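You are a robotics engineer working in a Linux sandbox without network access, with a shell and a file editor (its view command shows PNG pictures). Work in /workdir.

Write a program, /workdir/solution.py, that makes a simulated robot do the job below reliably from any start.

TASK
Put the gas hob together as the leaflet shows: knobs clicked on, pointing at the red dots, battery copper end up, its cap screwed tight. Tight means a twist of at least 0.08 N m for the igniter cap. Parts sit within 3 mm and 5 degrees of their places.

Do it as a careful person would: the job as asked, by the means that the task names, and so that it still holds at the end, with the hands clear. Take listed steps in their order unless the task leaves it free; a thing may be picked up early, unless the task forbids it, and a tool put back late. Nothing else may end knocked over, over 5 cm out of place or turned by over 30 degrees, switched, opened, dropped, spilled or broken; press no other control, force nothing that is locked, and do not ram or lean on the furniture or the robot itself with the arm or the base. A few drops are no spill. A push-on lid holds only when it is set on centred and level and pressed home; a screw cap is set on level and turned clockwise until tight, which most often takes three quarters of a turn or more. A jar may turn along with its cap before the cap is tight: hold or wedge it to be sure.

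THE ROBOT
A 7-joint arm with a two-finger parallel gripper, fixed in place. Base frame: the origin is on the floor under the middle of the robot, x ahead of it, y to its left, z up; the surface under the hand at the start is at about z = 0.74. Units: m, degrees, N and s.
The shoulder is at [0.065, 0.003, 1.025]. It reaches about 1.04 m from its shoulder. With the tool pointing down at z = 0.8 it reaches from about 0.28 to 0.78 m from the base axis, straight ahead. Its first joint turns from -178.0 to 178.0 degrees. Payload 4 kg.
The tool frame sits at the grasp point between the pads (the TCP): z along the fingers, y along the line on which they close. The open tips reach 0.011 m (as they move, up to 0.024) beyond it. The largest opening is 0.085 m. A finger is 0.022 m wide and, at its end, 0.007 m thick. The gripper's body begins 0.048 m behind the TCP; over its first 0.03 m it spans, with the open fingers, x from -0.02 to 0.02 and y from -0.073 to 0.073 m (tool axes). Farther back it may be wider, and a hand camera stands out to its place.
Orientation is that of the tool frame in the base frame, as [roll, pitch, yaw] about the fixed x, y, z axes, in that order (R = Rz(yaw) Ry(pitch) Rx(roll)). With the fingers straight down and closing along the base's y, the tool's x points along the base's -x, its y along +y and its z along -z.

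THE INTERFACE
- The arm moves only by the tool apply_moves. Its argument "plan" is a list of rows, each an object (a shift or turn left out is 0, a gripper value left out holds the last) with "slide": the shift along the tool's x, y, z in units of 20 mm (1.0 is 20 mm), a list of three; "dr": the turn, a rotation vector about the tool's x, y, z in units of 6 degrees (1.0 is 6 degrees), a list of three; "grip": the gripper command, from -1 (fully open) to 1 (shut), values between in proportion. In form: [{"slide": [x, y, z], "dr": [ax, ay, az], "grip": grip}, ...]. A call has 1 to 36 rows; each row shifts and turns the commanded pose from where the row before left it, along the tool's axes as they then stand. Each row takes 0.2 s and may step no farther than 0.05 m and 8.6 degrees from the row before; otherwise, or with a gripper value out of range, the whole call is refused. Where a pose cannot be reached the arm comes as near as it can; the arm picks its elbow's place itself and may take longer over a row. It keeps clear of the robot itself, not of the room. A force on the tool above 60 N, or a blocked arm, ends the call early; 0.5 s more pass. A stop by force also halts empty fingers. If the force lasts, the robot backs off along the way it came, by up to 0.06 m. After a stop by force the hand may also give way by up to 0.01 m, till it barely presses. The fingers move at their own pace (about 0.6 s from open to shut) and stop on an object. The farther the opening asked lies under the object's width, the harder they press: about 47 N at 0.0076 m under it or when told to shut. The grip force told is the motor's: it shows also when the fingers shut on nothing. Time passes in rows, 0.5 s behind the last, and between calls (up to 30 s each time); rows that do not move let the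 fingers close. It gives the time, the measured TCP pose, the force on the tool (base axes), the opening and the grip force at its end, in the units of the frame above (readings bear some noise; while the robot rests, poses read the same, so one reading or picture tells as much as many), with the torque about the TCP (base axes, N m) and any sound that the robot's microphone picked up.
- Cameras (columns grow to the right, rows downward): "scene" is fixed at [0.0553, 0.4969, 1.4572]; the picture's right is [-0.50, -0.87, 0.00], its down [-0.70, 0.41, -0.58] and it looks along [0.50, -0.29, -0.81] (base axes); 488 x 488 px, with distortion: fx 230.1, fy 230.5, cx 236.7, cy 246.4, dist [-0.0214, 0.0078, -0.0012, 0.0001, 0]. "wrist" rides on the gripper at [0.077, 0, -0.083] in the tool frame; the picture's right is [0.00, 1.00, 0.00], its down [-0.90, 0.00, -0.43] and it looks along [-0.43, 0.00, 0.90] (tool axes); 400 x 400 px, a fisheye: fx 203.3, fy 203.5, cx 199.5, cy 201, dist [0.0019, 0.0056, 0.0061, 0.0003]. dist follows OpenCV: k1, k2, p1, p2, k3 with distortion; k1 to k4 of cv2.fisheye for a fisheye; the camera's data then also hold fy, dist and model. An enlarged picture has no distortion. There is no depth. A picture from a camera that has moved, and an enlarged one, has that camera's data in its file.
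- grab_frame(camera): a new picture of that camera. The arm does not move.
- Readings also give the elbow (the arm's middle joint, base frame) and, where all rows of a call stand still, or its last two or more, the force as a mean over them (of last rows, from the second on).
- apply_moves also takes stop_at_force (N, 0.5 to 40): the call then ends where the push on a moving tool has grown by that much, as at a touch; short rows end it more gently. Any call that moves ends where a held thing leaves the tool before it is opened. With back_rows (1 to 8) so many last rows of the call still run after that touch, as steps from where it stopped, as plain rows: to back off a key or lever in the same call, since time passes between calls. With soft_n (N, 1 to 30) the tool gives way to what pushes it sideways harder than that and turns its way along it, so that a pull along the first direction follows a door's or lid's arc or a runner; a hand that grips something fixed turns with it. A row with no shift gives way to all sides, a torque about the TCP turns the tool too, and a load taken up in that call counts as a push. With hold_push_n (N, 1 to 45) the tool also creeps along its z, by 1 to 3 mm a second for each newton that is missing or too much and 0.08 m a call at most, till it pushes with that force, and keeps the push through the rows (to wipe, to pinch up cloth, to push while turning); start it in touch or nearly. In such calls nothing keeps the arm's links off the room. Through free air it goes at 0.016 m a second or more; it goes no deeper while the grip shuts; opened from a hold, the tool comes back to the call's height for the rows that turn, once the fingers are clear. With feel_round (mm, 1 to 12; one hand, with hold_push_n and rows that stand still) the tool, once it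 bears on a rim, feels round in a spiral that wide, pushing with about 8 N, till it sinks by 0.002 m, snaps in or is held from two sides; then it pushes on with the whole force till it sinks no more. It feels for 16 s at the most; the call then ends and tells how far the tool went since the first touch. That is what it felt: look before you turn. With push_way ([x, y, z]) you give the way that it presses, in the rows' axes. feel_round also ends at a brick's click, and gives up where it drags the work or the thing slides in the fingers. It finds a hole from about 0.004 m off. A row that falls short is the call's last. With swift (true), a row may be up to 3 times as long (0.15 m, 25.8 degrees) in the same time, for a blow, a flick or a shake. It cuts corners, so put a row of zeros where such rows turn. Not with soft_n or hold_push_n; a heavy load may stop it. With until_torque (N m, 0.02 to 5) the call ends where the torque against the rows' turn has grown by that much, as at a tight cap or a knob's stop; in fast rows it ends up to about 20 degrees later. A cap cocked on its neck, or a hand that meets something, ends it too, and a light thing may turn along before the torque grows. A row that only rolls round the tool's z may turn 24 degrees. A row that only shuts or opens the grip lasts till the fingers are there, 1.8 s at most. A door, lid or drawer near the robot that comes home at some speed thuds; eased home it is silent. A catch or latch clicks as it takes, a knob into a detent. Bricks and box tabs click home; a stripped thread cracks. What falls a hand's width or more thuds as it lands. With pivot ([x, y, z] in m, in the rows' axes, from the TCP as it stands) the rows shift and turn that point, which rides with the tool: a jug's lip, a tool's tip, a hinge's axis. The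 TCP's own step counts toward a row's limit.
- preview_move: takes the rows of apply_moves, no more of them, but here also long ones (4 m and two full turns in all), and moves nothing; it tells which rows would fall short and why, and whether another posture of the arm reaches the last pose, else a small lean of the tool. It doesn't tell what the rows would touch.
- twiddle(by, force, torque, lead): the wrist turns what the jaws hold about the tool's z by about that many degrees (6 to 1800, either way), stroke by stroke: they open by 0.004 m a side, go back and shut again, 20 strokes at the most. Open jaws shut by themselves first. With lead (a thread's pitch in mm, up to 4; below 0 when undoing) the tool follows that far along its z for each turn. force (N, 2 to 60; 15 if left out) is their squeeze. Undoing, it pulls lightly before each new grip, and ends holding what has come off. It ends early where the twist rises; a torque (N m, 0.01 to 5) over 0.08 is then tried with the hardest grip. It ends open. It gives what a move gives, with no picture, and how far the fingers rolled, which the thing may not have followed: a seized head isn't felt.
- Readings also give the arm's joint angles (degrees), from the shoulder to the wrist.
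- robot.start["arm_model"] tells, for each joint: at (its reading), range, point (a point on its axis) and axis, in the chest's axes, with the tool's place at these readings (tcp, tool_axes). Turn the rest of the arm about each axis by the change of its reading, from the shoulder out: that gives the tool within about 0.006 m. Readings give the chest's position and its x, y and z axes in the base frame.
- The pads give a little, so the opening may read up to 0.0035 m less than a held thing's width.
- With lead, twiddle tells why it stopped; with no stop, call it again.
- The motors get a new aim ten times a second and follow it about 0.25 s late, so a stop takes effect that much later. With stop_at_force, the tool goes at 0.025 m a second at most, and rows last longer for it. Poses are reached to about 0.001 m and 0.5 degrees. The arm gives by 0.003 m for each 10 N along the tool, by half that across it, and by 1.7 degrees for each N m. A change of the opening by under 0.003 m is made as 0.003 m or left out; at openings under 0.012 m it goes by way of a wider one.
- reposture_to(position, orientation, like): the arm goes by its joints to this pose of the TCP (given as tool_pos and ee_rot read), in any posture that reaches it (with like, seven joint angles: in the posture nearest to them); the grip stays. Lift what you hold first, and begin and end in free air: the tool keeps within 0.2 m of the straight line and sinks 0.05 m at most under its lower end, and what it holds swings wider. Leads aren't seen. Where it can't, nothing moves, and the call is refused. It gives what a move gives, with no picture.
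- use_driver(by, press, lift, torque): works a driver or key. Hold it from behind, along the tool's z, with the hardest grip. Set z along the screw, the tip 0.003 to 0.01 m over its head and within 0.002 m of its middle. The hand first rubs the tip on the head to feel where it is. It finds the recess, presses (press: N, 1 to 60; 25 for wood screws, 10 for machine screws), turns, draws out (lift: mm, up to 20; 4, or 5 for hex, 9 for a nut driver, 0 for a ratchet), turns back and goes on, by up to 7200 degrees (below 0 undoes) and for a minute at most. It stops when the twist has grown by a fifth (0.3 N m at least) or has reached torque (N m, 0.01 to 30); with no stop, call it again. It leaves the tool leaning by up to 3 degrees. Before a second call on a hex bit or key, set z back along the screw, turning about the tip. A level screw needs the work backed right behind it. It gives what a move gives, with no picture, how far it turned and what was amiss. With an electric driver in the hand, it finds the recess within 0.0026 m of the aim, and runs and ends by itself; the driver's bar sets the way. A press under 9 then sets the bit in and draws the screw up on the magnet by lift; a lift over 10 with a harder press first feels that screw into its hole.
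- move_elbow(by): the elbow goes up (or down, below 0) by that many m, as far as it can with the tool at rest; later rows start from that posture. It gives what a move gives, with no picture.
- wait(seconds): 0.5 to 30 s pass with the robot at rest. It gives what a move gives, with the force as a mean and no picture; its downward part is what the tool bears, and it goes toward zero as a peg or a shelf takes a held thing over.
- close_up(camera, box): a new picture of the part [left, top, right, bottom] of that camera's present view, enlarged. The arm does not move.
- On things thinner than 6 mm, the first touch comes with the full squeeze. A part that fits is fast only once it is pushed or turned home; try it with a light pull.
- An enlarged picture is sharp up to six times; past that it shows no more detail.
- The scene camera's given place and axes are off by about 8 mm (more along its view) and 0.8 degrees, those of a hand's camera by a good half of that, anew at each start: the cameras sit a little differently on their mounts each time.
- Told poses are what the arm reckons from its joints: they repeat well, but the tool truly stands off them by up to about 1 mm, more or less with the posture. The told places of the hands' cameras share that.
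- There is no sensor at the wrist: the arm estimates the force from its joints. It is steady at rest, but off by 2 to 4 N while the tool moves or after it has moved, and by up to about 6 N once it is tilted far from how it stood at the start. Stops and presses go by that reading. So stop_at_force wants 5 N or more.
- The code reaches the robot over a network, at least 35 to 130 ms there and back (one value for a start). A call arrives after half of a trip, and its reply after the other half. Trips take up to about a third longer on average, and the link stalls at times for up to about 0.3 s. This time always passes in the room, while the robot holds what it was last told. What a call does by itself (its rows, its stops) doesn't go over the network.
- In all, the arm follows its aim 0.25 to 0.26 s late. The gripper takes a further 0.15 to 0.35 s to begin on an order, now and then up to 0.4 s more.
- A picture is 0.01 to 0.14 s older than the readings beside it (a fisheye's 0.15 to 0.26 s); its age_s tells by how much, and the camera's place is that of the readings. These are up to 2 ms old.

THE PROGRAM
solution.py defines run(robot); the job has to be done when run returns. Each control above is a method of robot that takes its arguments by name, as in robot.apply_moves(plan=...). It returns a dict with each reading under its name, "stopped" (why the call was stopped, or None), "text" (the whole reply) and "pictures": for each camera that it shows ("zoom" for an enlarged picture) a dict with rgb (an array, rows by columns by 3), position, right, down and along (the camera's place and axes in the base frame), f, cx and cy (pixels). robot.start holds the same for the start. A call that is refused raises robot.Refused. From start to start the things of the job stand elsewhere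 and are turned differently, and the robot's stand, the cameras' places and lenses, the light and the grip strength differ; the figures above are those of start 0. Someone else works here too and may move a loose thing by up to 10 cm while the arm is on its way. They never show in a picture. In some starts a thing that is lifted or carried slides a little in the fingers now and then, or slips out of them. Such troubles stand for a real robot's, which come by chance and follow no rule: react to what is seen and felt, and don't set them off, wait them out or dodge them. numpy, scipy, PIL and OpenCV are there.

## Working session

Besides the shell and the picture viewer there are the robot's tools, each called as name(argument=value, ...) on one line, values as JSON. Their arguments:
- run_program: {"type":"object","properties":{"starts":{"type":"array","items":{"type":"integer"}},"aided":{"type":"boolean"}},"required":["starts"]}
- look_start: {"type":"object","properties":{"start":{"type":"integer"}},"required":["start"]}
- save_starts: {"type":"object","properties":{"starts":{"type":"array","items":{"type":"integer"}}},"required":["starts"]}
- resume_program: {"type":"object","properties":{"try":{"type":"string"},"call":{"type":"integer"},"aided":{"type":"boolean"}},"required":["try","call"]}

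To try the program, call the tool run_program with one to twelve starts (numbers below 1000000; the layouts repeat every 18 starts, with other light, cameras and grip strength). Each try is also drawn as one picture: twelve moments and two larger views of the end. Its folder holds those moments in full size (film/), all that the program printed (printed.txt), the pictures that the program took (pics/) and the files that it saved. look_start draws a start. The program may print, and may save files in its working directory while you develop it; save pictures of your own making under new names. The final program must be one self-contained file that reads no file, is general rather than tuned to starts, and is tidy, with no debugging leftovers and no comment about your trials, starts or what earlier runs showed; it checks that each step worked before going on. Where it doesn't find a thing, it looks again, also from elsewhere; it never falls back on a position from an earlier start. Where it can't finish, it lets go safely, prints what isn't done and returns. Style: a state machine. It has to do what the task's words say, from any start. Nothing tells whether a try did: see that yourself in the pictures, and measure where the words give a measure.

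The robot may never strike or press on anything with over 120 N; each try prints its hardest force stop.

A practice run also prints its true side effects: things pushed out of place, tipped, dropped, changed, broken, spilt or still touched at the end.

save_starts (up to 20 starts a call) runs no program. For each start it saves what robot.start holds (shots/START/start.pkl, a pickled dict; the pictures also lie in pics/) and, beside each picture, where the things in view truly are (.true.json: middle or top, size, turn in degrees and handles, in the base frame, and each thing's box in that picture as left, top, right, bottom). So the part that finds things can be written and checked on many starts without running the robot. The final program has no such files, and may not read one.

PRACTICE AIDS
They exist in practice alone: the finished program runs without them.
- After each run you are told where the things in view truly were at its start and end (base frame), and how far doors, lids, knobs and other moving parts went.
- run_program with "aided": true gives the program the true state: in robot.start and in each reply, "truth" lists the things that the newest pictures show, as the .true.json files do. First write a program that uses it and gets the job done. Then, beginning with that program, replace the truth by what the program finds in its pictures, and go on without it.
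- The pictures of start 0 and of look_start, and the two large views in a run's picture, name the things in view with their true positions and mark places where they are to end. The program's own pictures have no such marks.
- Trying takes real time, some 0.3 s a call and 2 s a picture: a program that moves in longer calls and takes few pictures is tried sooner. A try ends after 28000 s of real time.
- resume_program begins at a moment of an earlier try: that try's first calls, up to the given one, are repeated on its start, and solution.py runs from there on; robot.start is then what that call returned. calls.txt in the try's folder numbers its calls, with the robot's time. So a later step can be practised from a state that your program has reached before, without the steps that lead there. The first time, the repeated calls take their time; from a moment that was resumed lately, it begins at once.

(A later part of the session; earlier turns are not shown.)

```bash
cd /workdir && cat src/h_job.py
```

```text
# ---------------------------------------------------------------- the job

class State(Enum):
    """Each state but the last is carried out by the Assembly's method of that name."""
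    FIND_HOB = "find_hob"
    CALIBRATE = "calibrate"
    SURVEY = "survey"
    CHOOSE = "choose"
    PLAN = "plan"
    APPROACH = "approach"
    GRIP = "grip"
    CARRY = "carry"
    AIM = "aim"
    SEAT = "seat"
    CLICK = "click"
    SCREW = "screw"
    LET_GO = "let_go"
    CHECK = "check"
    RECOVER = "recover"
    MAKE_ROOM = "make_room"
    DRAG = "drag"
    SEARCH = "search"
    EXAMINE = "examine"
    FINISH = "finish"
    DONE = "done"


# How often a state may come up for one step before the job is given up.
PATIENCE = {State.FIND_HOB: 3, State.SURVEY: 4, State.CHOOSE: 50, State.GRIP: 14, State.RECOVER: 10,
            State.MAKE_ROOM: 8}
VIEWING_Z = 1.08
SURVEY_TILES = [(x, side * y) for side in (1, -1)
                for x, y in ((-240, 120), (-150, 370), (-150, 600), (130, 600), (170, 390))]


def viewpoint(point, z=VIEWING_Z, aside=0.0):
    """A tool pose from which the camera looks down on the point; "aside" turns the view round it."""
    radius, bearing = np.linalg.norm(point[:2] - SHOULDER[:2]), bearing_of(point)
    x, y, _ = SHOULDER + about("z", bearing) @ [np.clip(radius - 0.03, 0.33, 0.6), 0, 0]
    return pose((x, y, z), attitude(bearing + aside, np.interp(radius, [0.3, 0.8], [0, 22])))


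class Assembly:
    def __init__(self, robot):
        self.robot = robot
        self.arm = Arm(robot)
        self.eye = Eye(robot, self.arm)
        self.scene = None
        self.visits = Counter()
        self.part = self.move = self.goal = None
        self.fitting = self.holding = self.fast = False

    @property
    def step(self):
        return self.scene.steps_left[0]

    def run(self):
        state = State.FIND_HOB
        while state is not State.DONE:
            self.visits[state] += 1
            if self.visits[state] > PATIENCE.get(state, np.inf):
                state = State.FINISH
            try:
                state = getattr(self, state.value)()
            except self.robot.Refused:
                state = State.DONE if state is State.FINISH else State.RECOVER
        left = self.scene.steps_left if self.scene else STEPS
        print("Not done: " + ", ".join(step.kind.name for step in left) if left else "The hob is put together.")

    # ------------------------------------------------------------ looking round

    def look_down_on(self, point, radius, **how):
        tool = viewpoint(point, **how)
        if not self.arm.travel(tool) or abs(self.arm.joints[2]) > 20:
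            self.arm.reposture(tool)
        return self.eye.look((point, radius))

    def look_for_parts(self, point, radius, aside=0.0):
        view = self.look_down_on(point, radius, aside=aside)
        self.scene.notice(view, point, 1.4 * radius)

    def find_hob(self):
        for y in (0, 0.25, -0.25):
            middle = np.array([0.5, y, PLATE_Z])
            self.arm.reposture(viewpoint(middle))
            view = self.eye.look((middle, 0.3))
            for guess in candidates(view, HOB, 0.3 * MM, 360, pose(middle), 0.3, 0.3)[:6]:
                fit = align([view], Placed(HOB, guess), freedom(5, 8, 1, 2), reach=6 * MM)
                if fit.support > 0.6 and fit.shown > 0.6:
                    self.scene = Scene(upright(*fit.pose[:2, 3], PLATE_Z, yaw_of(fit.pose)))
                    return State.CALIBRATE
        return State.FIND_HOB

    def calibrate(self):
        """Measures the hob's place and the camera's mount together, from four sides."""
        hob, views = self.scene.hob, []
        for y, heading, z in ((0, 0, 0.99), (0.12, -80, 0.92), (0.045, 0, 0.9), (-0.15, 80, 0.92)):
            point = transform(hob, (0, y, 0))
            self.arm.travel(pose((*point[:2], z), attitude(bearing_of(point) + heading, 10)))
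            views.append(self.eye.look((point, 0.2 if z > 0.95 else 0.15)))
        fit = align(views, Placed(HOB, hob), freedom(5, yaw=1), reach=10 * MM, mount_spread=freedom(6, 10, 1, 1))
        if fit.support < 0.65:
            return State.FIND_HOB
        self.scene = Scene(fit.pose)
        self.eye.mount = self.eye.mount @ fit.mount_change
        return State.SURVEY

    def survey(self):
        """Looks over the whole table, each time from somewhere else."""
        turn = self.visits[State.SURVEY] - 1
        shift, aside = 60 * np.sin(2 * turn), 50 * np.sin(4 * turn)
        if turn and self.scene.lost_at is None:
            self.scene.lose_part(self.step.seat(self.scene.hob))
        self.scene.examined = []
        for x, y in SURVEY_TILES + [(0, y) for y in (-130, 130) if self.scene.lost_at is not None]:
            self.look_for_parts(self.scene.on_table(x + shift, y + shift), 0.2, aside)
        return State.CHOOSE

    # ------------------------------------------------------------ taking a part

    def choose(self):
        """Takes a fresh look at the part for the next step and at its neighbours."""
        scene = self.scene
        if not scene.steps_left:
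            return State.FINISH
        self.part = known = scene.likeliest(self.step.seat(scene.hob) if scene.lost_at is None else scene.lost_at)
        if known is None:
            return State.SURVEY
        if scene.in_doubt(known):
            return State.EXAMINE
        self.look_for_parts(known.pose[:3, 3], 0.13 + 0.6 * known.body.span)
        self.part = scene.likeliest(known.pose)
        if self.part is None or apart(self.part.pose, known.pose) > 0.05 or scene.in_doubt(self.part):
            return State.CHOOSE
        scene.loose.remove(self.part)
        return State.PLAN

    def plan(self):
        """Plans to fit the part; failing that, to turn it up or to set it down somewhere better."""
        scene, part = self.scene, self.part
        if part.kind.righting:
            self.move = scene.plan_righting(part)
        else:
            self.move = scene.plan_fitting(part, self.step)
        self.fitting = bool(self.move and not part.kind.righting)
        self.move = self.move or scene.plan_setting_down(part)
        return State.APPROACH if self.move else State.MAKE_ROOM

    def approach(self):
        """Brings the open hand over the part and measures the part's place from there."""
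        move, kind = self.move, self.part.kind
        self.arm.asked_opening = (move.pinch.width + move.pinch.spare) * MM
        if not self.arm.travel(raised(move.start @ move.grasp, 0.062 - move.pinch.tip_z * MM / 2),
                               move.way[0][2, 3]):
            return State.RECOVER
        view = self.eye.look((move.start[:3, 3] + (0, 0, kind.body.height / 2), min(kind.body.span, 0.1) + 0.025))
        fit = align([view], Part(kind, move.start), freedom(3, yaw=4), self.scene.things())
        if fit.support < kind.least_support - 0.1:
            return State.RECOVER
        self.part.pose = move.start = fit.pose
        return State.GRIP

    def grip(self):
        """Shuts the fingers on the part. A cap that sits badly on its tube is unscrewed first."""
        tool = self.move.start @ self.move.grasp
        self.arm.lower(tool)
        if not self.arm.is_at(tool, 3 * MM):
            return State.RECOVER
        self.arm.set_opening(0)
        if self.step.fastening is Fastening.SCREW and apart(self.part.pose, self.step.seat(self.scene.hob)) < 0.01:
            self.arm.twiddle(by=-1440, lead=-2, torque=0.5)
            self.arm.set_opening(0)
        if not self.still_holds():
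            return State.RECOVER
        self.move.grasp = inverse(self.move.start) @ self.arm.pose
        self.holding, self.fast, self.arm.heard = True, self.step.fastening is Fastening.NONE, ""
        self.visits[State.AIM] = self.visits[State.SEAT] = self.visits[State.CHECK] = 0
        return State.CARRY

    def still_holds(self):
        return "left the tool" not in self.arm.stopped and abs(self.arm.opening / MM - self.move.pinch.width) < 4

    def carry(self):
        """Lifts the part and takes it over its end pose; a heavy one slowly, for the shoulder's sake."""
        step = 0.004 if self.part.kind.heavy else 0.02
        for _ in range(3):
            lifted = self.arm.follow(self.move.way[:1], step, rest=0)
            if "blocked" not in self.arm.stopped:
                break
        arrived = lifted and self.arm.follow(self.move.way[1:])
        return State.AIM if arrived and self.still_holds() else State.RECOVER

    # ------------------------------------------------------------ fitting it

    def measure_held(self, view):
        """The fit of the held part, which may have slid down or swung between the pads."""
        kind, tool, best = self.part.kind, self.arm.pose, None
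        held = tool @ inverse(self.move.grasp)
        closing = np.array([tool[0, 1], tool[1, 1], 0])
        axes = about("z", np.degrees(np.arctan2(-closing[0], closing[1])))
        pivot = transform(tool, (0, 0, tip_reach(self.arm.opening) - 4 * MM))
        spread = np.r_[np.array([2, 1, 3]) * MM, np.radians([1.5, 3, 2 * bool(kind.period)])]
        for swing, slide in product((0, 6, -6, 14, -14, 24, -24), (0, 4, 8)):
            guess = pose(pivot) @ nudged(pose(), np.r_[0, 0, -slide * MM, np.radians(swing) * closing]) @ pose(-pivot)
            fit = align([view], Part(kind, guess @ held), spread, axes=axes)
            best = fit if best is None or fit.support > best.support + 0.02 else best
            if best.support > 0.8 and slide == 8:
                break
        return best

    def hob_as_seen(self, view, others):
        """The hob's pose by this one picture, which shares the picture's small errors."""
        return align([view], Placed(HOB, self.scene.hob), freedom(1.2, 0.7, yaw=0.2), others, 2.5 * MM).pose

    def aim(self):
        """Measures the part in the fingers and its seat in one picture, and lines the two up."""
        move, body = self.move, self.part.body
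        held = self.arm.pose @ inverse(move.grasp)
        view = self.eye.look((transform(held, (0, 0, body.height / 2)), min(body.span, 0.1) + 0.02),
                             (at_height(move.end, max(move.end[2, 3], PLATE_Z))[:3, 3], min(body.span, 0.1) + 0.035))
        fit = self.measure_held(view)
        if fit.support < 0.45 or self.visits[State.AIM] > 8:
            return State.RECOVER
        move.grasp = inverse(fit.pose) @ self.arm.pose
        self.goal = move.end
        if self.fitting:
            hob = self.hob_as_seen(view, [Placed(body, fit.pose), *self.scene.fitted])
            self.goal = hob @ inverse(self.scene.hob) @ move.end
        over = at_height(self.goal, fit.pose[2, 3]) @ move.grasp
        if self.arm.is_at(over, 3 * MM):
            return State.SEAT
        return State.AIM if self.arm.follow([over], step=0.015) else State.RECOVER

    def height_left(self):
        """How far the held part still is over its place (millimetres)."""
        return ((self.arm.pose @ inverse(self.move.grasp))[2, 3] - self.goal[2, 3]) / MM

    def on_the_rim(self):
        return self.height_left() > (self.step.entry + max(self.step.rest, self.move.pinch.drop)) / 2

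    def seat(self):
        """Lowers the part until it rests, and feels for the seat if it stops on the rim."""
        self.arm.lower(raised(self.goal, -4 * MM) @ self.move.grasp)
        if not self.still_holds():
            return State.RECOVER
        if not self.fitting:
            return State.LET_GO
        if self.on_the_rim():
            self.arm.press(10, feel_round=3)
        if self.on_the_rim():
            self.arm.rise(self.move.way[-1][2, 3] - self.arm.aim[2, 3])
            return State.AIM if self.still_holds() and self.visits[State.SEAT] < 3 else State.RECOVER
        return {Fastening.CLICK: State.CLICK, Fastening.SCREW: State.SCREW}.get(self.step.fastening, State.LET_GO)

    def click(self):
        """Presses the knob home. Where no snap is heard, a light pull tells whether it is fast."""
        for force in (25, 38, 45):
            if "snap" not in self.arm.heard:
                self.arm.press(force)
        self.arm.press(2)
        self.fast = ("snap" in self.arm.heard
                     or not self.arm.follow([raised(self.arm.aim, 0.02)], MM, 0, stop_at_force=6))
        return State.LET_GO if self.fast else State.AIM

    def screw(self):
        """Turns the cap until the twist rises, and once more to be sure of it."""
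        stops = 0
        for _ in range(7):
            self.arm.twiddle(by=360, force=20, torque=0.15, lead=2)
            stops = stops + 1 if "twist" in self.arm.stopped else 0
            if stops == 2:
                break
        self.fast = stops == 2
        return State.LET_GO

    def let_go(self):
        self.arm.set_opening((self.move.pinch.width + self.move.pinch.spare) * MM)
        self.holding = False
        self.arm.rise(0.05)
        return State.CHECK if self.fitting else State.SEARCH

    def check(self):
        """Looks whether the part sits in its place; in doubt, once more from another side."""
        kind, place = self.part.kind, self.move.end
        again = self.visits[State.CHECK] > 1
        middle = at_height(place, PLATE_Z + 0.02)[:3, 3]
        if again:
            self.arm.travel(viewpoint(middle, z=PLATE_Z + 0.1, aside=50))
        view = self.eye.look((middle, min(kind.body.span, 0.1) + 0.035))
        hob = self.hob_as_seen(view, [Part(kind, place), *self.scene.fitted])
        seen_place = hob @ inverse(self.scene.hob) @ place
        fit = max((align([view], Part(kind, raised(seen_place, height * MM)), freedom(1.5, 2, 2, 3),
                         self.scene.things()) for height in np.arange(0, self.step.entry + 2, 4)),
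                  key=lambda fit: fit.support)
        found = fit.support > kind.least_support - 0.05
        off = np.linalg.norm(transform(fit.pose - seen_place, kind.body.edges), axis=1).max()
        if found and self.fast and off < 2.8 * MM and np.linalg.norm(turn_between(seen_place, fit.pose)) < 4:
            self.scene.add_fitted(Part(kind, place))
            self.visits.clear()
            return State.CHOOSE
        if not again:
            return State.CHECK
        self.part = Part(kind, fit.pose)
        return State.PLAN if found else State.SEARCH

    # ------------------------------------------------------------ mishaps and the end

    def put_back(self):
        """Takes whatever the fingers hold back, as far as the way is free, and draws the open hand up."""
        move = self.move
        if self.holding and self.still_holds():
            nearest = np.argmin([apart(tool, self.arm.pose) for tool in move.way])
            way = [at_height(self.arm.aim, move.way[nearest][2, 3]), *move.way[nearest::-1]]
            home = raised(move.start, -4 * MM) @ move.grasp
            self.arm.lower(home if self.arm.follow(way, stop_at_force=12) else at_height(self.arm.aim, home[2, 3]))
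        if move:
            self.arm.set_opening((move.pinch.width + move.pinch.spare) * MM)
        self.holding = False
        self.arm.rise(max(PLATE_Z + 0.1 - self.arm.aim[2, 3], 0))

    def recover(self):
        """Frees the hand. A part that has slipped out over its seat may well sit in it."""
        was_fitting = self.holding and self.fitting
        if self.holding and not self.still_holds():
            print(f"The {self.part.kind.name} has slipped out of the fingers.")
        self.put_back()
        if was_fitting and apart(self.arm.pose @ inverse(self.move.grasp), self.move.end) < 0.02:
            return State.CHECK
        return State.SEARCH if self.scene else State.FIND_HOB

    def make_room(self):
        """Sets aside a loose neighbour of a part that can't be taken."""
        scene, stuck = self.scene, self.part
        gaps = {other: clearance(stuck, [other]) for other in scene.loose}
        scene.loose.append(stuck)
        for neighbour in sorted((other for other in gaps if gaps[other] < 0.025), key=gaps.get):
            scene.loose.remove(neighbour)
            self.move = scene.plan_setting_down(neighbour)
            if self.move:
                self.part = neighbour
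                return State.APPROACH
            scene.loose.append(neighbour)
        scene.loose.remove(stuck)
        return State.DRAG

    def drag(self):
        """Draws a part that can't be taken into the open, with a light press on its top."""
        way = self.scene.plan_drag(self.part)
        if way is None:
            return State.CHOOSE
        self.arm.set_opening(0)
        if self.arm.travel(raised(way[0], 0.04), PLATE_Z + 0.12):
            self.arm.lower(way[0])
            self.arm.press(6)
            self.arm.press(6, way=[at_height(tool, self.arm.aim[2, 3]) for tool in way])
            self.arm.rise(0.08)
        self.arm.set_opening(WIDE_OPEN)
        return State.RECOVER

    def search(self):
        """Looks for a part that has left the hand, round the spot where it did; each time from another side."""
        self.scene.lose_part(self.arm.pose)
        self.look_for_parts(self.scene.lost_at[:3, 3], 0.19, 40 * np.sin(2 * self.visits[State.SEARCH] - 2))
        return State.CHOOSE

    def examine(self):
        """Looks closely, from two sides, whether something is the lost part, and how it lies."""
        scene, kind, spot = self.scene, self.step.kind, self.part.pose[:3, 3]
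        scene.dismiss(self.part)
        radius, z = (0.25, VIEWING_Z) if kind.heavy else (kind.body.span + 0.045, spot[2] + 0.23)
        views = [self.look_down_on(spot + (0, 0, 0.015), radius, z=z, aside=aside) for aside in (-60, 60)]
        self.part = recognise_in_any_pose(views, kind, spot, [scene.table, *scene.things()])
        if self.part is None:
            return State.CHOOSE
        scene.dismiss(self.part)
        return State.PLAN

    def finish(self):
        """Lets go and takes the hand clear of the hob."""
        self.put_back()
        self.arm.travel(viewpoint(np.array([0.45, 0, PLATE_Z])))
        return State.DONE


def run(robot):
    Assembly(robot).run()
```

```bash
cd /workdir && cat src/e_parts.py
```

```text
# ---------------------------------------------------------------- the parts

@dataclass(frozen=True)
class Paint:
    """The colour of a ring (millimetres) on top of a part, in terms that the light leaves alone.

    Warmth is red against blue, redness is red against green.
    """
    radius: float
    z: float
    warmth: tuple = (-1, 1)
    redness: tuple = (-1, 1)

    def share(self, view, where):
        """How much of the ring has its colour."""
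        red, green, blue = view.colours_at(transform(where, (self.radius * RING + (0, 0, self.z)) * MM)).T
        return min(np.mean((low < value) & (value < high)) for value, (low, high) in (
            ((red - blue) / (red + blue + 20), self.warmth), ((red - green) / (red + green + 20), self.redness)))


@dataclass(frozen=True)
class Pinch:
    """A way to take a part, in its own frame (millimetres). The fingers close across the yaw.

    A leaning pad stands on one corner; where it meets the part, its end has risen by "rise".
    """
    width: float
    tip_z: float
    rise: float
    spare: float = 16      # how much wider than the part the fingers open
    yaw: float = 0
    back: float = 0        # how far behind the part's middle they close
    leans: tuple = (0, 10, -10, 20, -20, 30, -30, 35, 40, 45, 50)
    cost: float = 0        # how much less it is liked than the part's best pinch
    drop: float = 0        # how far over its place the part is when the fingertips meet the seat

    def grasp(self, lean):
        """The tool's pose in the part's frame."""
        axes, side = attitude(0, lean), -1 if lean < 0 else 1
        behind = side * min(11, self.rise / np.tan(np.radians(max(abs(lean), 1))))
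        corner = np.array([-self.back - behind, 0, self.tip_z]) * MM
        tcp = corner - axes @ (-side * 11 * MM, 0, tip_reach(self.width * MM))
        return upright(0, 0, 0, self.yaw) @ pose(tcp, axes)


@dataclass(frozen=True)
class Waist:
    """Where a fallen part is taken: across its axis, at a height of its own frame (millimetres)."""
    z: float
    width: float
    settles: float = 0     # the greatest tilt from which the part settles upright by itself


@dataclass(frozen=True, eq=False)
class Kind:
    name: str
    body: Body
    face: float            # the height of the face by which it is found (millimetres)
    period: int            # the turn after which it is the same again; 0 if it is round
    least_support: float
    paint: Paint
    pinches: tuple
    waist: Waist = None
    heavy: bool = False
    righting: float = 0    # for a fallen part, the turn about y that sets it up

    def turns(self, frame):
        """The poses that are as good as this one."""
        return [frame @ upright(0, 0, 0, yaw) for yaw in range(0, 360, self.period or 15)]


GREY = (-0.2, 0.2)
CROWNS = {size: Kind(f"{size} crown", crown_body(r), 19, 0, 0.68, Paint(r - 3, 19, (0.15, 1)),
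                     (Pinch(2 * r, 4.5, 2.4, drop=3.5), Pinch(2 * r, 10.5, 2.4, cost=5)),
                     Waist(13.5, 2 * r, 68))
          for size, r in CROWN_RADIUS.items()}
CAPS = {size: Kind(f"{size} cap", cap_body(r + 1), 13.3, 0, 0.58, Paint(r - 4, 14, GREY),
                   (Pinch(2 * r + 2, 3.5, 2, drop=2.8), Pinch(2 * r + 2, 7.5, 2, cost=5)),
                   Waist(10, 2 * r + 2, 68))
        for size, r in CROWN_RADIUS.items()}
BATTERY = Kind("battery", battery_body(), 49.3, 0, 0.72, Paint(5, 46, (0.35, 1), (0.15, 0.4)),
               (Pinch(14, 27, 2, spare=20, drop=10), Pinch(14, 39, 2, spare=20, cost=5)), Waist(25, 14))
IGNITER_CAP = Kind("igniter cap", igniter_cap_body(), 31.2, 0, 0.65, Paint(4, 33, redness=(0.35, 1)),
                   (Pinch(30, 9, 6), Pinch(30, 19, 3, cost=4)), Waist(16, 30))
KNOB = Kind("knob", knob_body(), 6.6, 360, 0.55, Paint(5, 23, GREY),
            tuple(Pinch(width, tip_z, rise, yaw=yaw, cost=cost + more)
                  for width, yaw, cost in ((12, 0, 0), (12, 180, 0), (31.4, 90, 8), (31.4, 270, 8))
                  for tip_z, rise, more in ((9, 4, 0), (14, 2, 5))),
            Waist(3.5, 34, 45))
GRATE = Kind("grate", grate_body(), 42, 180, 0.62, Paint(0.5, 42, GREY),
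             (*(Pinch(30, 22, 3, spare=20, yaw=yaw, leans=(0,)) for yaw in (45, 135)),
              *(Pinch(6, 22, 4, spare=24, yaw=yaw, back=20, leans=(10, 20, 30, 40)) for yaw in (0, 90)),
              *(Pinch(6, tip_z, 2, spare=24, yaw=yaw, back=20, cost=tip_z / 2)
                for tip_z, yaw in product((28, 35), (0, 90)))),
             heavy=True)
TRIVET = Kind("trivet", trivet_body(), 12, 60, 0.6, Paint(22, 12, GREY),
              (Pinch(56, 2, 2, spare=7, drop=5), Pinch(56, 4.5, 3, spare=7, cost=3, drop=2.5)))


@dataclass(eq=False)
class Part:
    kind: Kind
    pose: np.ndarray
    quality: float = 1.0

    @property
    def body(self):
        return self.kind.body

    def overlaps(self, other):
        return apart(self.pose, other.pose) < 0.8 * sum(min(part.body.span, 0.1) for part in (self, other))


class Fastening(Enum):
    """How a part is made fast. The value is the most that the hand may lean for it."""
    NONE, CLICK, SCREW = 40, 20, 0


@dataclass(frozen=True)
class Step:
    """One part's place in the hob's frame. Heights count from there (millimetres)."""
    kind: Kind
    x: float
    y: float
    z: float
    entry: float           # the height at which the part first meets its seat
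    yaw: float = 0
    fastening: Fastening = Fastening.NONE
    rest: float = 0        # the height at which it rests until it is fastened

    def seat(self, hob):
        return hob @ upright(self.x * MM, self.y * MM, self.z * MM, self.yaw)


STEPS = (*(Step(CROWNS[size], x, y, 2, entry=8) for size, x, y in BURNERS),
         *(Step(CAPS[size], x, y, 14.7, entry=6) for size, x, y in BURNERS),
         Step(BATTERY, *TUBE, -25, entry=37),
         Step(IGNITER_CAP, *TUBE, 1, entry=10.6, fastening=Fastening.SCREW, rest=5.1),
         *(Step(KNOB, x, y, 2.0, entry=10, yaw=-90, fastening=Fastening.CLICK, rest=1.1) for x, y in SPINDLES),
         *(Step(GRATE, x, y, 0, entry=5) for x, y in GRATE_MIDDLES),
         Step(TRIVET, *BURNERS[-1][1:], 34.3, entry=7, yaw=30))


def along_the_pointer(view, knob):
    """The knob's pose turned to where its white pointer shows, or None if none does."""
    shifts = np.array([(x, y, 0) for x, y in product(range(-2, 3), repeat=2)]) * MM
    turned = [knob @ upright(0, 0, 0, yaw) for yaw in range(0, 360, 6)]
    stripes = np.array([[(x, y, 23) for x in (5, 7, 9, 11, 13)] for y in (-3.8, 0, 3.8)]) * MM
    points = shifts[:, None, None, None] + [transform(frame, stripes) for frame in turned]
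    left, pointer, right = np.moveaxis(view.colours_at(points)[..., 2], 2, 0)
    contrast = ((pointer - np.maximum(left, right)) / (pointer + 20)).mean(axis=-1)
    shift, turn = np.unravel_index(contrast.argmax(), contrast.shape)
    return pose(shifts[shift]) @ turned[turn] if contrast.max() > 0.45 else None


def recognise(view, kind, window, half_width, others):
    """The upright parts of a kind that show round the window's pose, on its level."""
    guesses = candidates(view, kind.body, kind.face * MM, kind.period % 360, window, half_width, 0.25)
    guesses = [guess for guess in guesses if kind.paint.share(view, guess) > 0.7][:12]
    if kind is KNOB:
        guesses = [along_the_pointer(view, guess) for guess in guesses]
    fits = [align([view], Part(kind, guess), freedom(3, yaw=4), others)
            for guess in guesses if guess is not None]
    return [Part(kind, fit.pose, fit.support * min(fit.shown / 0.9, 1)) for fit in fits
            if fit.shown > 0.6 and fit.support > kind.least_support]


def tumbled_poses(views, kind, spot):
    """The likeliest poses of a small part that lies in whatever way round the spot, on its level or over it."""
    body = kind.body
    shifts = np.array(list(product(range(-24, 25, 3), range(-24, 25, 3), range(0, 45, 4)))) * MM
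    rotations = [about("z", yaw) @ about("y", tilt) @ about("z", roll - yaw)
                 for tilt in range(0, 181 if kind.waist else 31, 15)
                 for yaw in range(0, 360, round(15 / max(np.sin(np.radians(tilt)), 0.01)))
                 for roll in np.arange(0, min(kind.period, 180) or 1, np.degrees(9 * MM / body.span))]
    guesses = [best_shift(views, Placed(body, pose(spot) @ body.resting(rotation, (0, 0, body.height / 2))), shifts)
               for rotation in rotations]
    return [guess for _, guess in sorted(guesses, key=lambda guess: -guess[0])[:40]]


def leaning_poses(views, kind, spot):
    """The likeliest poses of a large part near the spot that stands on the table or the plate and may lean."""
    slopes = [(0, 0), *product((9, 18, 27), range(0, 360, 45))]
    windows = [upright(*spot[:2], z + 0.7 * kind.body.span * np.sin(np.radians(tilt)), way)
               @ pose(rotation=about("y", tilt)) for z, (tilt, way) in product((TABLE_Z, PLATE_Z), slopes)]
    return [guess for window, view in product(windows, views)
            for guess in candidates(view, kind.body, kind.face * MM, kind.period, window, 0.26, 0.15)[:1]]


def recognise_in_any_pose(views, kind, spot, others):
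    """The part of a kind that has come to rest round the spot, however it lies; or None."""
    def merit(fit):
        return fit.support + 0.15 * max(kind.paint.share(view, fit.pose) for view in views)

    body = kind.body
    guesses, off = (leaning_poses(views, kind, spot), 8) if kind.heavy else (tumbled_poses(views, kind, spot), 3)
    fits = [align(views, Placed(body, guess), freedom(off, off, 8, 8), others, (off + 1) * MM) for guess in guesses]
    fits = [fit for fit in fits if fit.support * fit.shown > 0.52
            and abs(distance_to(others, transform(fit.pose, body.edges)).min()) < 8 * MM]
    if not fits:
        return None
    frame = settled(body, max(fits, key=merit).pose, others)
    if tilt_of(frame) > 15 and kind.waist:
        return fallen(kind, frame)
    frame = along_the_pointer(views[0], frame) if kind is KNOB else frame
    return None if frame is None else Part(kind, frame)


def settled(body, frame, others):
    """A measured pose made level and put on the table or the plate, if it nearly is so and nothing lies under it."""
    axis, middle = frame[:3, 2], pose((0, 0, body.height / 2))
    level = nudged(frame @ middle, np.r_[0, 0, 0, np.cross(axis, (0, 0, np.sign(axis[2])))]) @ inverse(middle)
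    for guess in [level] * bool(abs(wrap(tilt_of(frame), 180)) < 15) + [frame]:
        foot = transform(guess, body.edges)[:, 2].min()
        guess = raised(guess, sum(z - foot for z in (TABLE_Z, PLATE_Z) if abs(z - foot) < 9 * MM))
        if distance_to(others, transform(guess, body.edges)).min() > -1.5 * MM:
            return guess
    return frame


def fallen(kind, frame):
    """A part that lies in this pose, as a kind of its own whose top has tipped over toward -x.

    What can't be turned up at once is first laid on its side.
    """
    waist, tipped = kind.waist, tilt_of(frame)
    upside_down = tipped > 175
    across = frame[:2, 1] if upside_down else -frame[:2, 2]
    middle = transform(frame, (0, 0, waist.z * MM))
    foot = transform(frame, kind.body.edges)[:, 2].min()
    base = upright(*middle[:2], foot, np.degrees(np.arctan2(across[1], across[0])))
    tip_z = max((middle[2] - foot) / MM - 7, 1.5)
    pinches = (Pinch(waist.width, tip_z, 0, leans=range(-30, 67, 4)), Pinch(waist.width, tip_z, 0, yaw=180))
    if abs(tipped - 90) < 8 and kind.body.height > waist.width * MM:
        pinches += tuple(Pinch(kind.body.height / MM, tip_z, 2, yaw=yaw, back=back, cost=4 + back)
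                         for yaw, back in product((90, 270), (0, 7)))
    righting = max(tipped - waist.settles, min(tipped, 50))
    return Part(replace(kind, body=kind.body.laid(inverse(base) @ frame), pinches=pinches, least_support=0.55,
                        period=kind.period // 2 if upside_down else 360,
                        righting=righting if righting < 115 else 70), base, quality=0.8)
```

```bash
cd /workdir && cat src/f_plan.py src/g_scene.py
```

```text
# ---------------------------------------------------------------- planning

ROBOT = Placed(Body([disc(75, 740, 1500, 60, 0), block(-200, 165, -200, 200, 0, 900)], spacing=20.0), np.eye(4))
LEAFLET = Body([block(205, 400, -255, 255, -70, 210)], spacing=20.0)
TABLE = Body([block(-270, 530, -700, 700, -470, -70)], spacing=100.0)


@dataclass
class Move:
    """How a part gets from its start pose to its end pose."""
    cost: float
    pinch: Pinch
    grasp: np.ndarray      # the tool's pose in the part's frame
    start: np.ndarray
    end: np.ndarray
    way: list              # the tool's poses while it carries the part


def clearance(mover, things):
    """The least distance between a thing and the others."""
    points = transform(mover.pose, mover.body.edges)
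    least = distance_to(things, points).min()
    theirs = np.concatenate([transform(thing.pose, thing.body.edges) for thing in things])
    theirs = theirs[((theirs > points.min(axis=0)) & (theirs < points.max(axis=0))).all(axis=1)]
    return distance_to([mover], theirs).min(initial=least)


def hand_clearance(tool, opening_mm, things):
    """The room that the hand has at this pose and on its way down to it."""
    hand = hand_body(round(opening_mm))
    return min(clearance(Placed(hand, raised(tool, height)), things) for height in np.linspace(0, 0.02, 4))


def best_pose(frames, grasp, openings, things, height):
    """Of a part's equally good poses, the one that is easiest for the hand, as (cost, pose)."""
    def twist(frame):
        return (joints_for(frame @ grasp)[6] / 80) ** 2

    best = (np.inf, None)
    frames = [frame for frame in frames
              if within_reach(frame @ grasp) and within_reach(at_height(frame, height) @ grasp)]
    for frame in sorted(frames, key=twist):
        if twist(frame) >= best[0]:
            break
        room = min(10, *(hand_clearance(frame @ grasp, opening, things) / MM for opening in openings))
        cost = twist(frame) + 12 / (max(room, 0) + 2) - 1
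        if room > 0.8 and cost < best[0]:
            best = (cost, frame)
    return best


def free_way(body, grasp, start, end, keep_out, height):
    """The tool's poses for carrying a body in a swing, or else in two straight legs; or None.

    The body's lowest point stays at the height, however it turns.
    """
    def lifted(tool):
        return raised(tool, height - transform(tool @ inverse(grasp), body.edges)[:, 2].min())

    def room(tool):
        return clearance(Placed(body, tool @ inverse(grasp)), keep_out)

    corner = pose((end[0, 3], *start[1:3, 3]), start[:3, :3])
    start, corner, end = (lifted(frame @ grasp) for frame in (start, corner, end))
    least_room = min(5 * MM, room(start) - 2 * MM)
    for way in (round_the_shoulder(start, end), straight(start, corner) + straight(corner, end)):
        way = [start, *map(lifted, way)]
        if all(within_reach(tool) and clearance(Placed(hand_body(60), tool), keep_out) > 0
               and room(tool) > least_room for tool in way):
            return way
    return None


def plan_move(part, ends, things, keep_out, height, leans=(-50, 50), rest=None):
    """The easiest move of a part to one of the end poses, carried at the height; or None.

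    The hand takes it with a lean in that range. In a seat, it stays "rest" over its end pose.
    """
    best, least = None, np.inf
    ways = [(pinch.cost + abs(lean) / 5, pinch, lean)
            for pinch in part.kind.pinches for lean in pinch.leans if leans[0] <= lean <= leans[1]]
    for cost, pinch, lean in sorted(ways, key=lambda way: way[0]):
        if cost >= least:
            break
        grasp, opening = pinch.grasp(lean), pinch.width + pinch.spare
        taking, start = best_pose(part.kind.turns(part.pose), grasp, [opening], [part, *things, *keep_out], height)
        if cost + taking >= least:
            continue
        short = 0 if rest is None else max(rest, pinch.drop) + 1
        setting, end = best_pose(ends, raised(grasp, short * MM), [pinch.width, opening],
                                 [*things, *keep_out], height)
        cost += taking + setting
        way = cost < least and free_way(part.body, grasp, start, end, keep_out, height)
        if way:
            best, least = Move(cost, pinch, grasp, start, end, way), cost
    return best


# ---------------------------------------------------------------- what is known of the room

SAME_SPOT = 0.03


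class Scene:
    """The hob, the parts fitted to it so far, and the loose parts as they were last seen."""

    def __init__(self, hob):
        self.hob = hob
        self.table = Placed(TABLE, hob)
        self.keep_out = [ROBOT, Placed(LEAFLET, hob)]
        self.fitted, self.loose = [], []
        self.lost_at = None                       # where the next step's part has left the hand
        self.suspects, self.examined = [], []     # what may be that part; where it is not

    @property
    def steps_left(self):
        return STEPS[len(self.fitted):]

    def things(self, but=None):
        return [Placed(HOB, self.hob), *self.fitted, *(part for part in self.loose if part is not but)]

    def on_table(self, x, y):
        """The point of the table at these millimetres of the hob's frame."""
        return transform(self.hob, (x * MM, y * MM, TABLE_Z - PLATE_Z))

    def carrying_height(self):
        """The height of a carried part's foot: just over all that stands on the hob."""
        tops = [part.pose[2, 3] + part.body.height for part in self.fitted + self.loose]
        return max([PLATE_Z + HOB.height, *tops]) + 15 * MM

    def is_short_of(self, kind):
        return sum(part.kind is kind for part in self.loose) < sum(step.kind is kind for step in self.steps_left)

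    def add_fitted(self, part):
        """Notes a finished step. The search goes on while a part of its kind is still missing."""
        self.fitted.append(part)
        if not self.is_short_of(part.kind):
            self.lost_at, self.suspects, self.examined = None, [], []

    def lose_part(self, frame):
        """Notes that the next step's part may lie in any way, somewhere round this pose."""
        below = upright(*frame[:2, 3], PLATE_Z)
        over_hob = distance_to([Placed(HOB, self.hob)], below[None, :3, 3]) < MM
        self.lost_at = below if over_hob else at_height(below, TABLE_Z)
        self.suspects, self.examined = [], []
        self.suspect(self.lost_at, quality=0.4)

    def suspect(self, frame, quality):
        listed = self.examined + [part for part in self.suspects if part.quality >= quality]
        if all(apart(frame, part.pose) > SAME_SPOT for part in listed):
            self.suspects.append(Part(self.steps_left[0].kind, frame, quality))

    def dismiss(self, part):
        """Forgets what was taken for such a part at its spot."""
        self.examined.append(part)
        self.loose, self.suspects = (
            [other for other in parts if other.kind.name != part.kind.name or apart(other.pose, part.pose) > SAME_SPOT]
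            for parts in (self.loose, self.suspects))

    def likeliest(self, near):
        """The best bet for the next step's part, near a pose; or None.

        A heavy part that is missing may lie in the way, so it has to be found first.
        """
        kind = self.steps_left[0].kind
        parts = self.suspects if kind.heavy and self.is_short_of(kind) else self.loose + self.suspects
        parts = [part for part in parts if part.kind.name == kind.name]
        return min(parts, key=lambda part: apart(part.pose, near) - 0.3 * part.quality, default=None)

    def in_doubt(self, part):
        return self.lost_at is not None and part.quality < 0.85

    def notice(self, view, middle, half_width):
        """Brings the loose parts up to date with what the view shows round the middle."""
        def gone(part):
            fit = align([view], part, freedom(2, yaw=3), self.things(but=part))
            return fit.shown > 0.75 and fit.support < part.kind.least_support - 0.1

        hob, searching = Placed(HOB, self.hob), self.lost_at is not None
        grounds = [(self.table, upright(*middle[:2], TABLE_Z))] + [(hob, upright(*middle[:2], PLATE_Z))] * searching
        parts = [part for part in self.loose if not gone(part)]
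        for kind, (ground, window) in product(dict.fromkeys(step.kind for step in self.steps_left), grounds):
            if ground is self.table or kind is self.steps_left[0].kind:
                parts += [part for part in recognise(view, kind, window, half_width, [hob])
                          if distance_to([ground], part.pose[None, :3, 3]) < MM]
        self.loose, needed = [], Counter(step.kind.name for step in self.steps_left)
        solid = [part for part in self.fitted if part.kind is not GRATE]
        for part in sorted(parts, key=lambda part: -part.quality):
            # A fallen part may pass for a part of another kind, but then that kind has one too many.
            surplus = searching and not needed[part.kind.name]
            if not surplus and not any(part.overlaps(other) for other in self.loose + solid):
                self.loose.append(part)
                needed[part.kind.name] -= 1
        for ground, window in grounds if searching else ():
            for point in patches(view, window, half_width, ground, self.things() + self.keep_out):
                self.suspect(pose(point), quality=0.8)

    def plan(self, part, ends, **options):
        lifted = (Placed(part.body, raised(part.pose, height * MM)) for height in range(10, 45, 5))
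        if any(clearance(thing, [self.table, *self.loose]) < -MM for thing in lifted):
            return None
        return plan_move(part, ends, [self.table, *self.things()], self.keep_out, self.carrying_height(), **options)

    def plan_fitting(self, part, step):
        most = step.fastening.value
        return self.plan(part, part.kind.turns(step.seat(self.hob)), leans=(-most, most), rest=step.rest)

    def room_round(self, thing):
        """How far a thing on the table is from its edges and from all else, up to 5 cm."""
        deep_down = transform(raised(thing.pose, -0.2), thing.body.edges)
        return min(0.05, -distance_to([self.table], deep_down).max(), clearance(thing, self.things() + self.keep_out))

    def free_spots(self, part):
        """Points of the table with room for the part; first those near it that the arm reaches best."""
        def awkwardness(point):
            return abs(np.linalg.norm(point[:2] - SHOULDER[:2]) - 0.55)

        stand_in = Body([disc(min(part.body.span, 0.1) / MM, 0, 20)], spacing=10.0)
        grid = product(range(-210, 330, 30), (-1, 1), range(330, 640, 30))
        spots = [spot for spot in (self.on_table(x, side * y) for x, side, y in grid)
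                 if awkwardness(spot) < (0.26 if part.kind.heavy else 0.12)
                 and self.room_round(Placed(stand_in, pose(spot))) > 0.039]
        return sorted(spots, key=lambda spot: awkwardness(spot) + 0.1 * apart(pose(spot), part.pose))

    def plan_righting(self, part, spots=None):
        """A move that turns a fallen part up and sets it down on one of the spots, or near by."""
        spots = spots or sorted(self.free_spots(part), key=lambda spot: apart(pose(spot), part.pose))[:12]
        turn = part.kind.righting
        turned = part.body.resting(about("y", turn), (0, 0, part.body.height / 2))
        ends = [upright(*spot, yaw) @ turned for spot in spots for yaw in range(0, 360, 15)]
        return self.plan(part, ends, leans=(turn - 54, 66))

    def plan_setting_down(self, part):
        """A move to another spot, where the part is easier to take; for a fallen one, to turn up."""
        kind = part.kind
        if not self.plan(part, kind.turns(part.pose)):
            return None
        for spot in [spot for spot in self.free_spots(part) if apart(pose(spot), part.pose) > SAME_SPOT][:60]:
            ends = [upright(*spot, yaw) for yaw in range(0, kind.period or 1, 15)]
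            good = np.array([self.room_round(Part(kind, end)) > 0.025 for end in ends])
            if kind.righting:
                easy = np.array([bool(self.plan_righting(Part(kind, end), [spot])) for end in ends])
                good &= easy & np.roll(easy, 1) & np.roll(easy, -1)
            move = self.plan(part, [turned for end in compress(ends, good) for turned in kind.turns(end)])
            if move:
                return move
        return None

    def plan_drag(self, part):
        """The tool's poses for dragging a part, under the shut fingertips, to where it has more room; or None."""
        def room_after(shift):
            return self.room_round(Placed(part.body, pose(shift) @ part.pose))

        points, things = transform(part.pose, part.body.edges), self.things() + self.keep_out
        top = np.r_[points.mean(axis=0)[:2], points[:, 2].max() - 5 * MM]
        tools = [pose(top, attitude(heading, lean)) @ pose((0, 0, -tip_reach(0)))
                 for lean, heading in product((0, 20, -20, 40), range(0, 360, 30))]
        tools = [tool for tool in tools if within_reach(tool) and hand_clearance(tool, 0, things) > 2 * MM]
        shifts = [shift for shift in np.r_[0.025 * RING, 0.05 * RING]
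                  if room_after(shift) > 5 * MM and room_after(shift / 3) > -2 * MM]
        for shift, tool in product(sorted(shifts, key=room_after, reverse=True), tools):
            way = [tool, *straight(tool, pose(shift) @ tool, 0.01)]
            if all(within_reach(tool) and hand_clearance(tool, 0, things) > 2 * MM for tool in way):
                return way
        return None
```

```bash
cd /workdir && ls runs | tail -8 && cat tmp/story.py && for s in 20 48; do echo == $s; grep -n -i -A3 "examine" runs/043_start$s/printed.txt | head -60; done
```

```text
038_start13
039_start13
040_start14
041_start14
042_start10
043_start20
043_start45
043_start48
# usage: story.py run [from_call [to_call]]
import sys,re
a=int(sys.argv[2]) if len(sys.argv)>2 else 0; b=int(sys.argv[3]) if len(sys.argv)>3 else 1e9; call=0
for l in open(sys.argv[1]+'/log.txt'):
    l=l.rstrip()
    if not l.startswith('   #'):
        call=int(l.split()[0])
        m=re.search(r'left the tool|REFUSED|out of reach|above 60|blocked',l)
        if m and a<=call<=b: print(call,'!!',m[0])
        continue
    if not a<=call<=b: continue
    l=l[5:]
    if re.match(r'DROPPED|examine|plan|survey|check -> [^C]|check -> CHECK|(approach|grip|aim|seat) -> RECOVER|recover -> CHECK|seat -> AIM|click -> AIM',l):
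        l=re.sub(r' pinch| cost.*|-> APPROACH|====|, 1.0\)|fitting','',l)
        if l.startswith('survey'): l='survey SUS'+l.split('SUS')[-1]
        print(call,l[:130])
== 20
== 48
```

```bash
cd /workdir && cat src/c_arm.py src/dev_trace.py; cat tmp/drops.py
```

```text
# ---------------------------------------------------------------- the arm

SHOULDER = np.array([0.06, 0.0, 1.025])
UPPER_ARM, FOREARM, WRIST_TO_TCP = 0.4208, 0.3143, 0.3095
WIDE_OPEN = 0.085


def attitude(heading, lean=0.0):
    """Fingers down, the camera toward the heading; a lean swings the fingertips that way too."""
    return about("z", heading) @ np.diag([1.0, -1.0, -1.0]) @ about("y", lean)


def heading_of(tool):
    return np.degrees(np.arctan2(tool[0, 1], -tool[1, 1]))


def lean_of(tool):
    return np.degrees(np.arctan2(tool[2, 0], -tool[2, 2]))


def bearing_of(point):
    return np.degrees(np.arctan2(point[1] - SHOULDER[1], point[0] - SHOULDER[0]))


def joints_for(tool):
    """The joint angles for a tool pose with the elbow up, or None if it is out of reach."""
    wrist = tool[:3, 3] - WRIST_TO_TCP * tool[:3, 2] - SHOULDER
    bend = (wrist @ wrist - UPPER_ARM ** 2 - FOREARM ** 2) / (2 * UPPER_ARM * FOREARM)
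    if abs(bend) > 1:
        return None
    elbow = np.arccos(bend)
    shoulder = (np.arctan2(np.hypot(*wrist[:2]), wrist[2])
                - np.arctan2(FOREARM * np.sin(elbow), UPPER_ARM + FOREARM * bend))
    swing, shoulder, elbow = np.degrees([np.arctan2(wrist[1], wrist[0]), shoulder, elbow])
    hand = (about("z", swing) @ about("y", shoulder + elbow)).T @ tool[:3, :3] @ about("z", 180)
    twist, nod, roll = np.degrees([np.arctan2(hand[1, 2], hand[0, 2]), np.arccos(hand[2, 2]),
                                   np.arctan2(hand[2, 1], -hand[2, 0])])
    return np.array([swing, shoulder, 0.0, elbow, -twist, nod, -roll])


def within_reach(tool):
    """Whether the arm takes this pose with room to spare in every joint."""
    angles = joints_for(tool)
    return (angles is not None and angles[1] > -5 and 22 < angles[3] < 141
            and abs(angles[4]) < 120 and 12 < angles[5] < 113 and abs(angles[6]) < 150)


def straight(start, end, step=0.035):
    """The poses of a straight move, one for each row."""
    count = max(np.linalg.norm(end[:3, 3] - start[:3, 3]) / step,
                np.linalg.norm(turn_between(start, end)) / 8, 1)
    count = int(np.ceil(count))
    return [between(start, end, (row + 1) / count) for row in range(count)]


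def round_the_shoulder(start, end):
    """The poses of a swing round the shoulder. It draws in early and reaches out late."""
    def polar(tool):
        bearing = bearing_of(tool[:3, 3])
        return np.array([bearing, wrap(heading_of(tool) - bearing), tool[2, 3], lean_of(tool),
                         np.linalg.norm(tool[:2, 3] - SHOULDER[:2])])

    a, b = polar(start), polar(end)
    poses = []
    for share in np.linspace(0, 1, 201)[1:-1]:
        outward = share ** 4 if b[4] > a[4] else 1 - (1 - share) ** 4
        bearing, heading, z, lean, radius = a + (b - a) * [share, share, share, outward, outward]
        x, y, _ = SHOULDER + about("z", bearing) @ [radius, 0, 0]
        poses.append(pose((x, y, z), attitude(bearing + heading, lean)))
    kept = [start]
    for tool, following in zip(poses, poses[1:] + [end]):
        if len(straight(kept[-1], following)) > 1:
            kept.append(tool)
    return kept[1:] + [end]


class Arm:
    """The robot's controls in terms of poses, with its newest readings.

    Rows count from the commanded pose, which isn't told; "aim" keeps track of it.
    """

    def __init__(self, robot):
        self.robot = robot
        self.asked_opening = WIDE_OPEN
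        self.heard = ""
        self._note(robot.start)

    def _note(self, reply, aim=None):
        turn = Rotation.from_euler("xyz", reply["ee_rot"], degrees=True)
        self.pose = pose(reply["tool_pos"], turn.as_matrix())
        self.opening = reply["gripper_width"]
        self.joints = np.array(reply["joint angles"])
        self.stopped = reply["stopped"] or ""
        self.heard += f" {reply.get('heard', '')}"
        self.aim = between(aim, self.pose, 0.3) if aim is not None and self.is_at(aim, 3 * MM) else self.pose

    def is_at(self, tool, tolerance):
        return (np.linalg.norm((tool - self.pose)[:3, 3]) < tolerance
                and np.linalg.norm(turn_between(tool, self.pose)) < tolerance / MM)

    def follow(self, waypoints, step=0.035, rest=2, **options):
        """Goes straight from pose to pose. Tells whether it got through without a stop."""
        path = [self.aim]
        for waypoint in waypoints:
            if not np.allclose(waypoint, path[-1]):
                path += straight(path[-1], waypoint, step)
        path += [path[-1]] * rest
        rows = [{"slide": ((b - a)[:3, 3] @ a[:3, :3] / 0.02).tolist(),
                 "dr": (turn_between(a, b) / 6).tolist(),
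                 "grip": 1 - 2 * self.asked_opening / WIDE_OPEN} for a, b in zip(path, path[1:])]
        for first in range(0, len(rows), 36):
            end = path[min(first + 36, len(rows))]
            self._note(self.robot.apply_moves(plan=rows[first:first + 36], **options), end)
            if self.stopped or not self.is_at(end, 10 * MM):
                return False
        return True

    def travel(self, goal, height=PLATE_Z + 0.1):
        """Rises to the height, swings over and comes down on the goal."""
        def straightened(tool):
            plumb = pose(tool[:3, 3], attitude(heading_of(tool)))
            return plumb if abs(lean_of(tool)) > 25 and within_reach(plumb) else tool

        start, end = (at_height(tool, max(tool[2, 3], height)) for tool in (self.aim, goal))
        swing = round_the_shoulder(straightened(start), straightened(end))
        return self.follow([start, straightened(start), *swing, end, goal])

    def rise(self, height):
        return self.follow([raised(self.aim, height)], step=0.015)

    def lower(self, goal):
        """Lines up over the goal and comes down gently. Tells whether it got there untouched."""
        return self.follow([at_height(goal, self.aim[2, 3]), goal], 4 * MM, 0, stop_at_force=6)

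    def press(self, force, way=(), **options):
        """Pushes straight down: on the spot, or while it follows a way."""
        self.follow(way, 4 * MM, 0 if way else 12, hold_push_n=force, push_way=(-self.aim[2, :3]).tolist(), **options)

    def set_opening(self, opening):
        self.asked_opening = float(np.clip(opening, 0, WIDE_OPEN))
        self.follow([], rest=3)

    def twiddle(self, **options):
        self._note(self.robot.twiddle(**options))
        self.asked_opening = self.opening

    def reposture(self, tool):
        """Goes to the pose by the joints, with the elbow up."""
        angles = Rotation.from_matrix(tool[:3, :3]).as_euler("xyz", degrees=True)
        self._note(self.robot.reposture_to(position=tool[:3, 3].tolist(), orientation=angles.tolist(),
                                           like=joints_for(tool).tolist()), tool)


_align = align
def align(views, thing, spread, others=(), *a, **k):
    f = _align(views, thing, spread, others, *a, **k)
    import sys
    caller = sys._getframe(1).f_code.co_name
    if caller in ('approach', 'hob_as_seen', 'check', 'calibrate', 'find_hob'):
        d = inverse(thing.pose) @ f.pose
        _LOG.say(caller, 'fit s%.2f v%.2f' % (f.support, f.shown), 'd', np.round((f.pose - thing.pose)[:3, 3] * 1000, 1).tolist(), 'r', np.round(turn_between(np.eye(4), d), 1).tolist())
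    return f

def _wrap(name):
    inner = getattr(Assembly, name)
    def outer(self, *a, **k):
        import time
        t = time.process_time()
        if name.upper() in State.__members__: _LOG.tag = name
        r = inner(self, *a, **k)
        if name == 'measure_held':
            d = self.move.grasp @ inverse(self.arm.pose) @ r.pose
            _LOG.say('held s%.2f v%.2f' % (r.support, r.shown), 'd', np.round(d[:3, 3] * 1000, 1).tolist(), 'r', np.round(turn_between(np.eye(4), d), 1).tolist())
            return r
        x = ''
        if name == 'plan' and self.move:
            m = self.move; x = '==== %s at %s fitting %s pinch w%s yaw%s lean %d cost %.1f' % (self.part.kind.name + ('/%d' % self.part.kind.righting if self.part.kind.righting else ''), np.round(self.part.pose[:3, 3], 3).tolist(), self.fitting, m.pinch.width, m.pinch.yaw, round(np.degrees(np.arctan2(m.grasp[2, 0], -m.grasp[2, 2]))), m.cost)
        if name in ('seat', 'click', 'screw'): x = 'height left %.1f' % self.height_left()
        if name in ('survey', 'search'): x = [(p.kind.name, p.kind.righting, *np.round(p.pose[:3, 3], 3).tolist(), round(float(p.quality), 2)) for p in self.scene.loose if name == 'survey' or p.kind.name == self.step.kind.name], 'SUS', [np.round(p.pose[:3, 3], 3).tolist() for p in self.scene.suspects]
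        if name == 'examine': p = self.part; x = p and (p.kind.name, round(p.kind.righting), round(tilt_of(p.body.frame)) if p.kind.righting else round(tilt_of(p.pose)), *np.round(p.pose[:3, 3], 3).tolist(), round(float(p.quality), 2))
        if name == 'calibrate': np.savez('cal.npz', hob=self.scene.hob, mount=self.eye.mount)
        _LOG.say(name, '->', r.name, '%.1fs' % (time.process_time() - t), x)
        return r
    setattr(Assembly, name, outer)
for _n in [s.name.lower() for s in State if s is not State.DONE] + ['measure_held']: _wrap(_n)

def run(robot):
    global _LOG
    _LOG = Logged(robot)
    Assembly(_LOG).run()


# dev test: let each part fall once, from a tilted hand, early on its way
DROPS = set(range(14)) | {16}
SHARE = 0.45
_carry = Assembly.carry
def carry(self):
    n = len(self.scene.fitted)
    if n in DROPS and self.fitting:
        DROPS.remove(n)
        rng = np.random.default_rng(int(abs(self.scene.hob[0, 3]) * 1e6) + n)
        way = self.move.way; k = int(rng.uniform(-0.3, SHARE) * len(way))
        if k <= 0:
            self.arm.follow([between(self.arm.aim, way[0], rng.uniform(0.5, 1))], 0.02)
        else:
            self.arm.follow(way[:1], 0.02); self.arm.follow(way[1:k + 1]); self.arm.rise(0.012)
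        level = self.arm.aim
        self.arm.follow([level @ pose(rotation=about('y', rng.uniform(-30, 30)) @ about('x', rng.uniform(-15, 15)))])
        self.arm.set_opening((self.move.pinch.width + self.move.pinch.spare) * MM)
        self.arm.follow([level]); _LOG.say('DROPPED', self.step.kind.name, np.round(level[:3, 3], 3).tolist())
        return State.RECOVER
    return _carry(self)
Assembly.carry = carry
```

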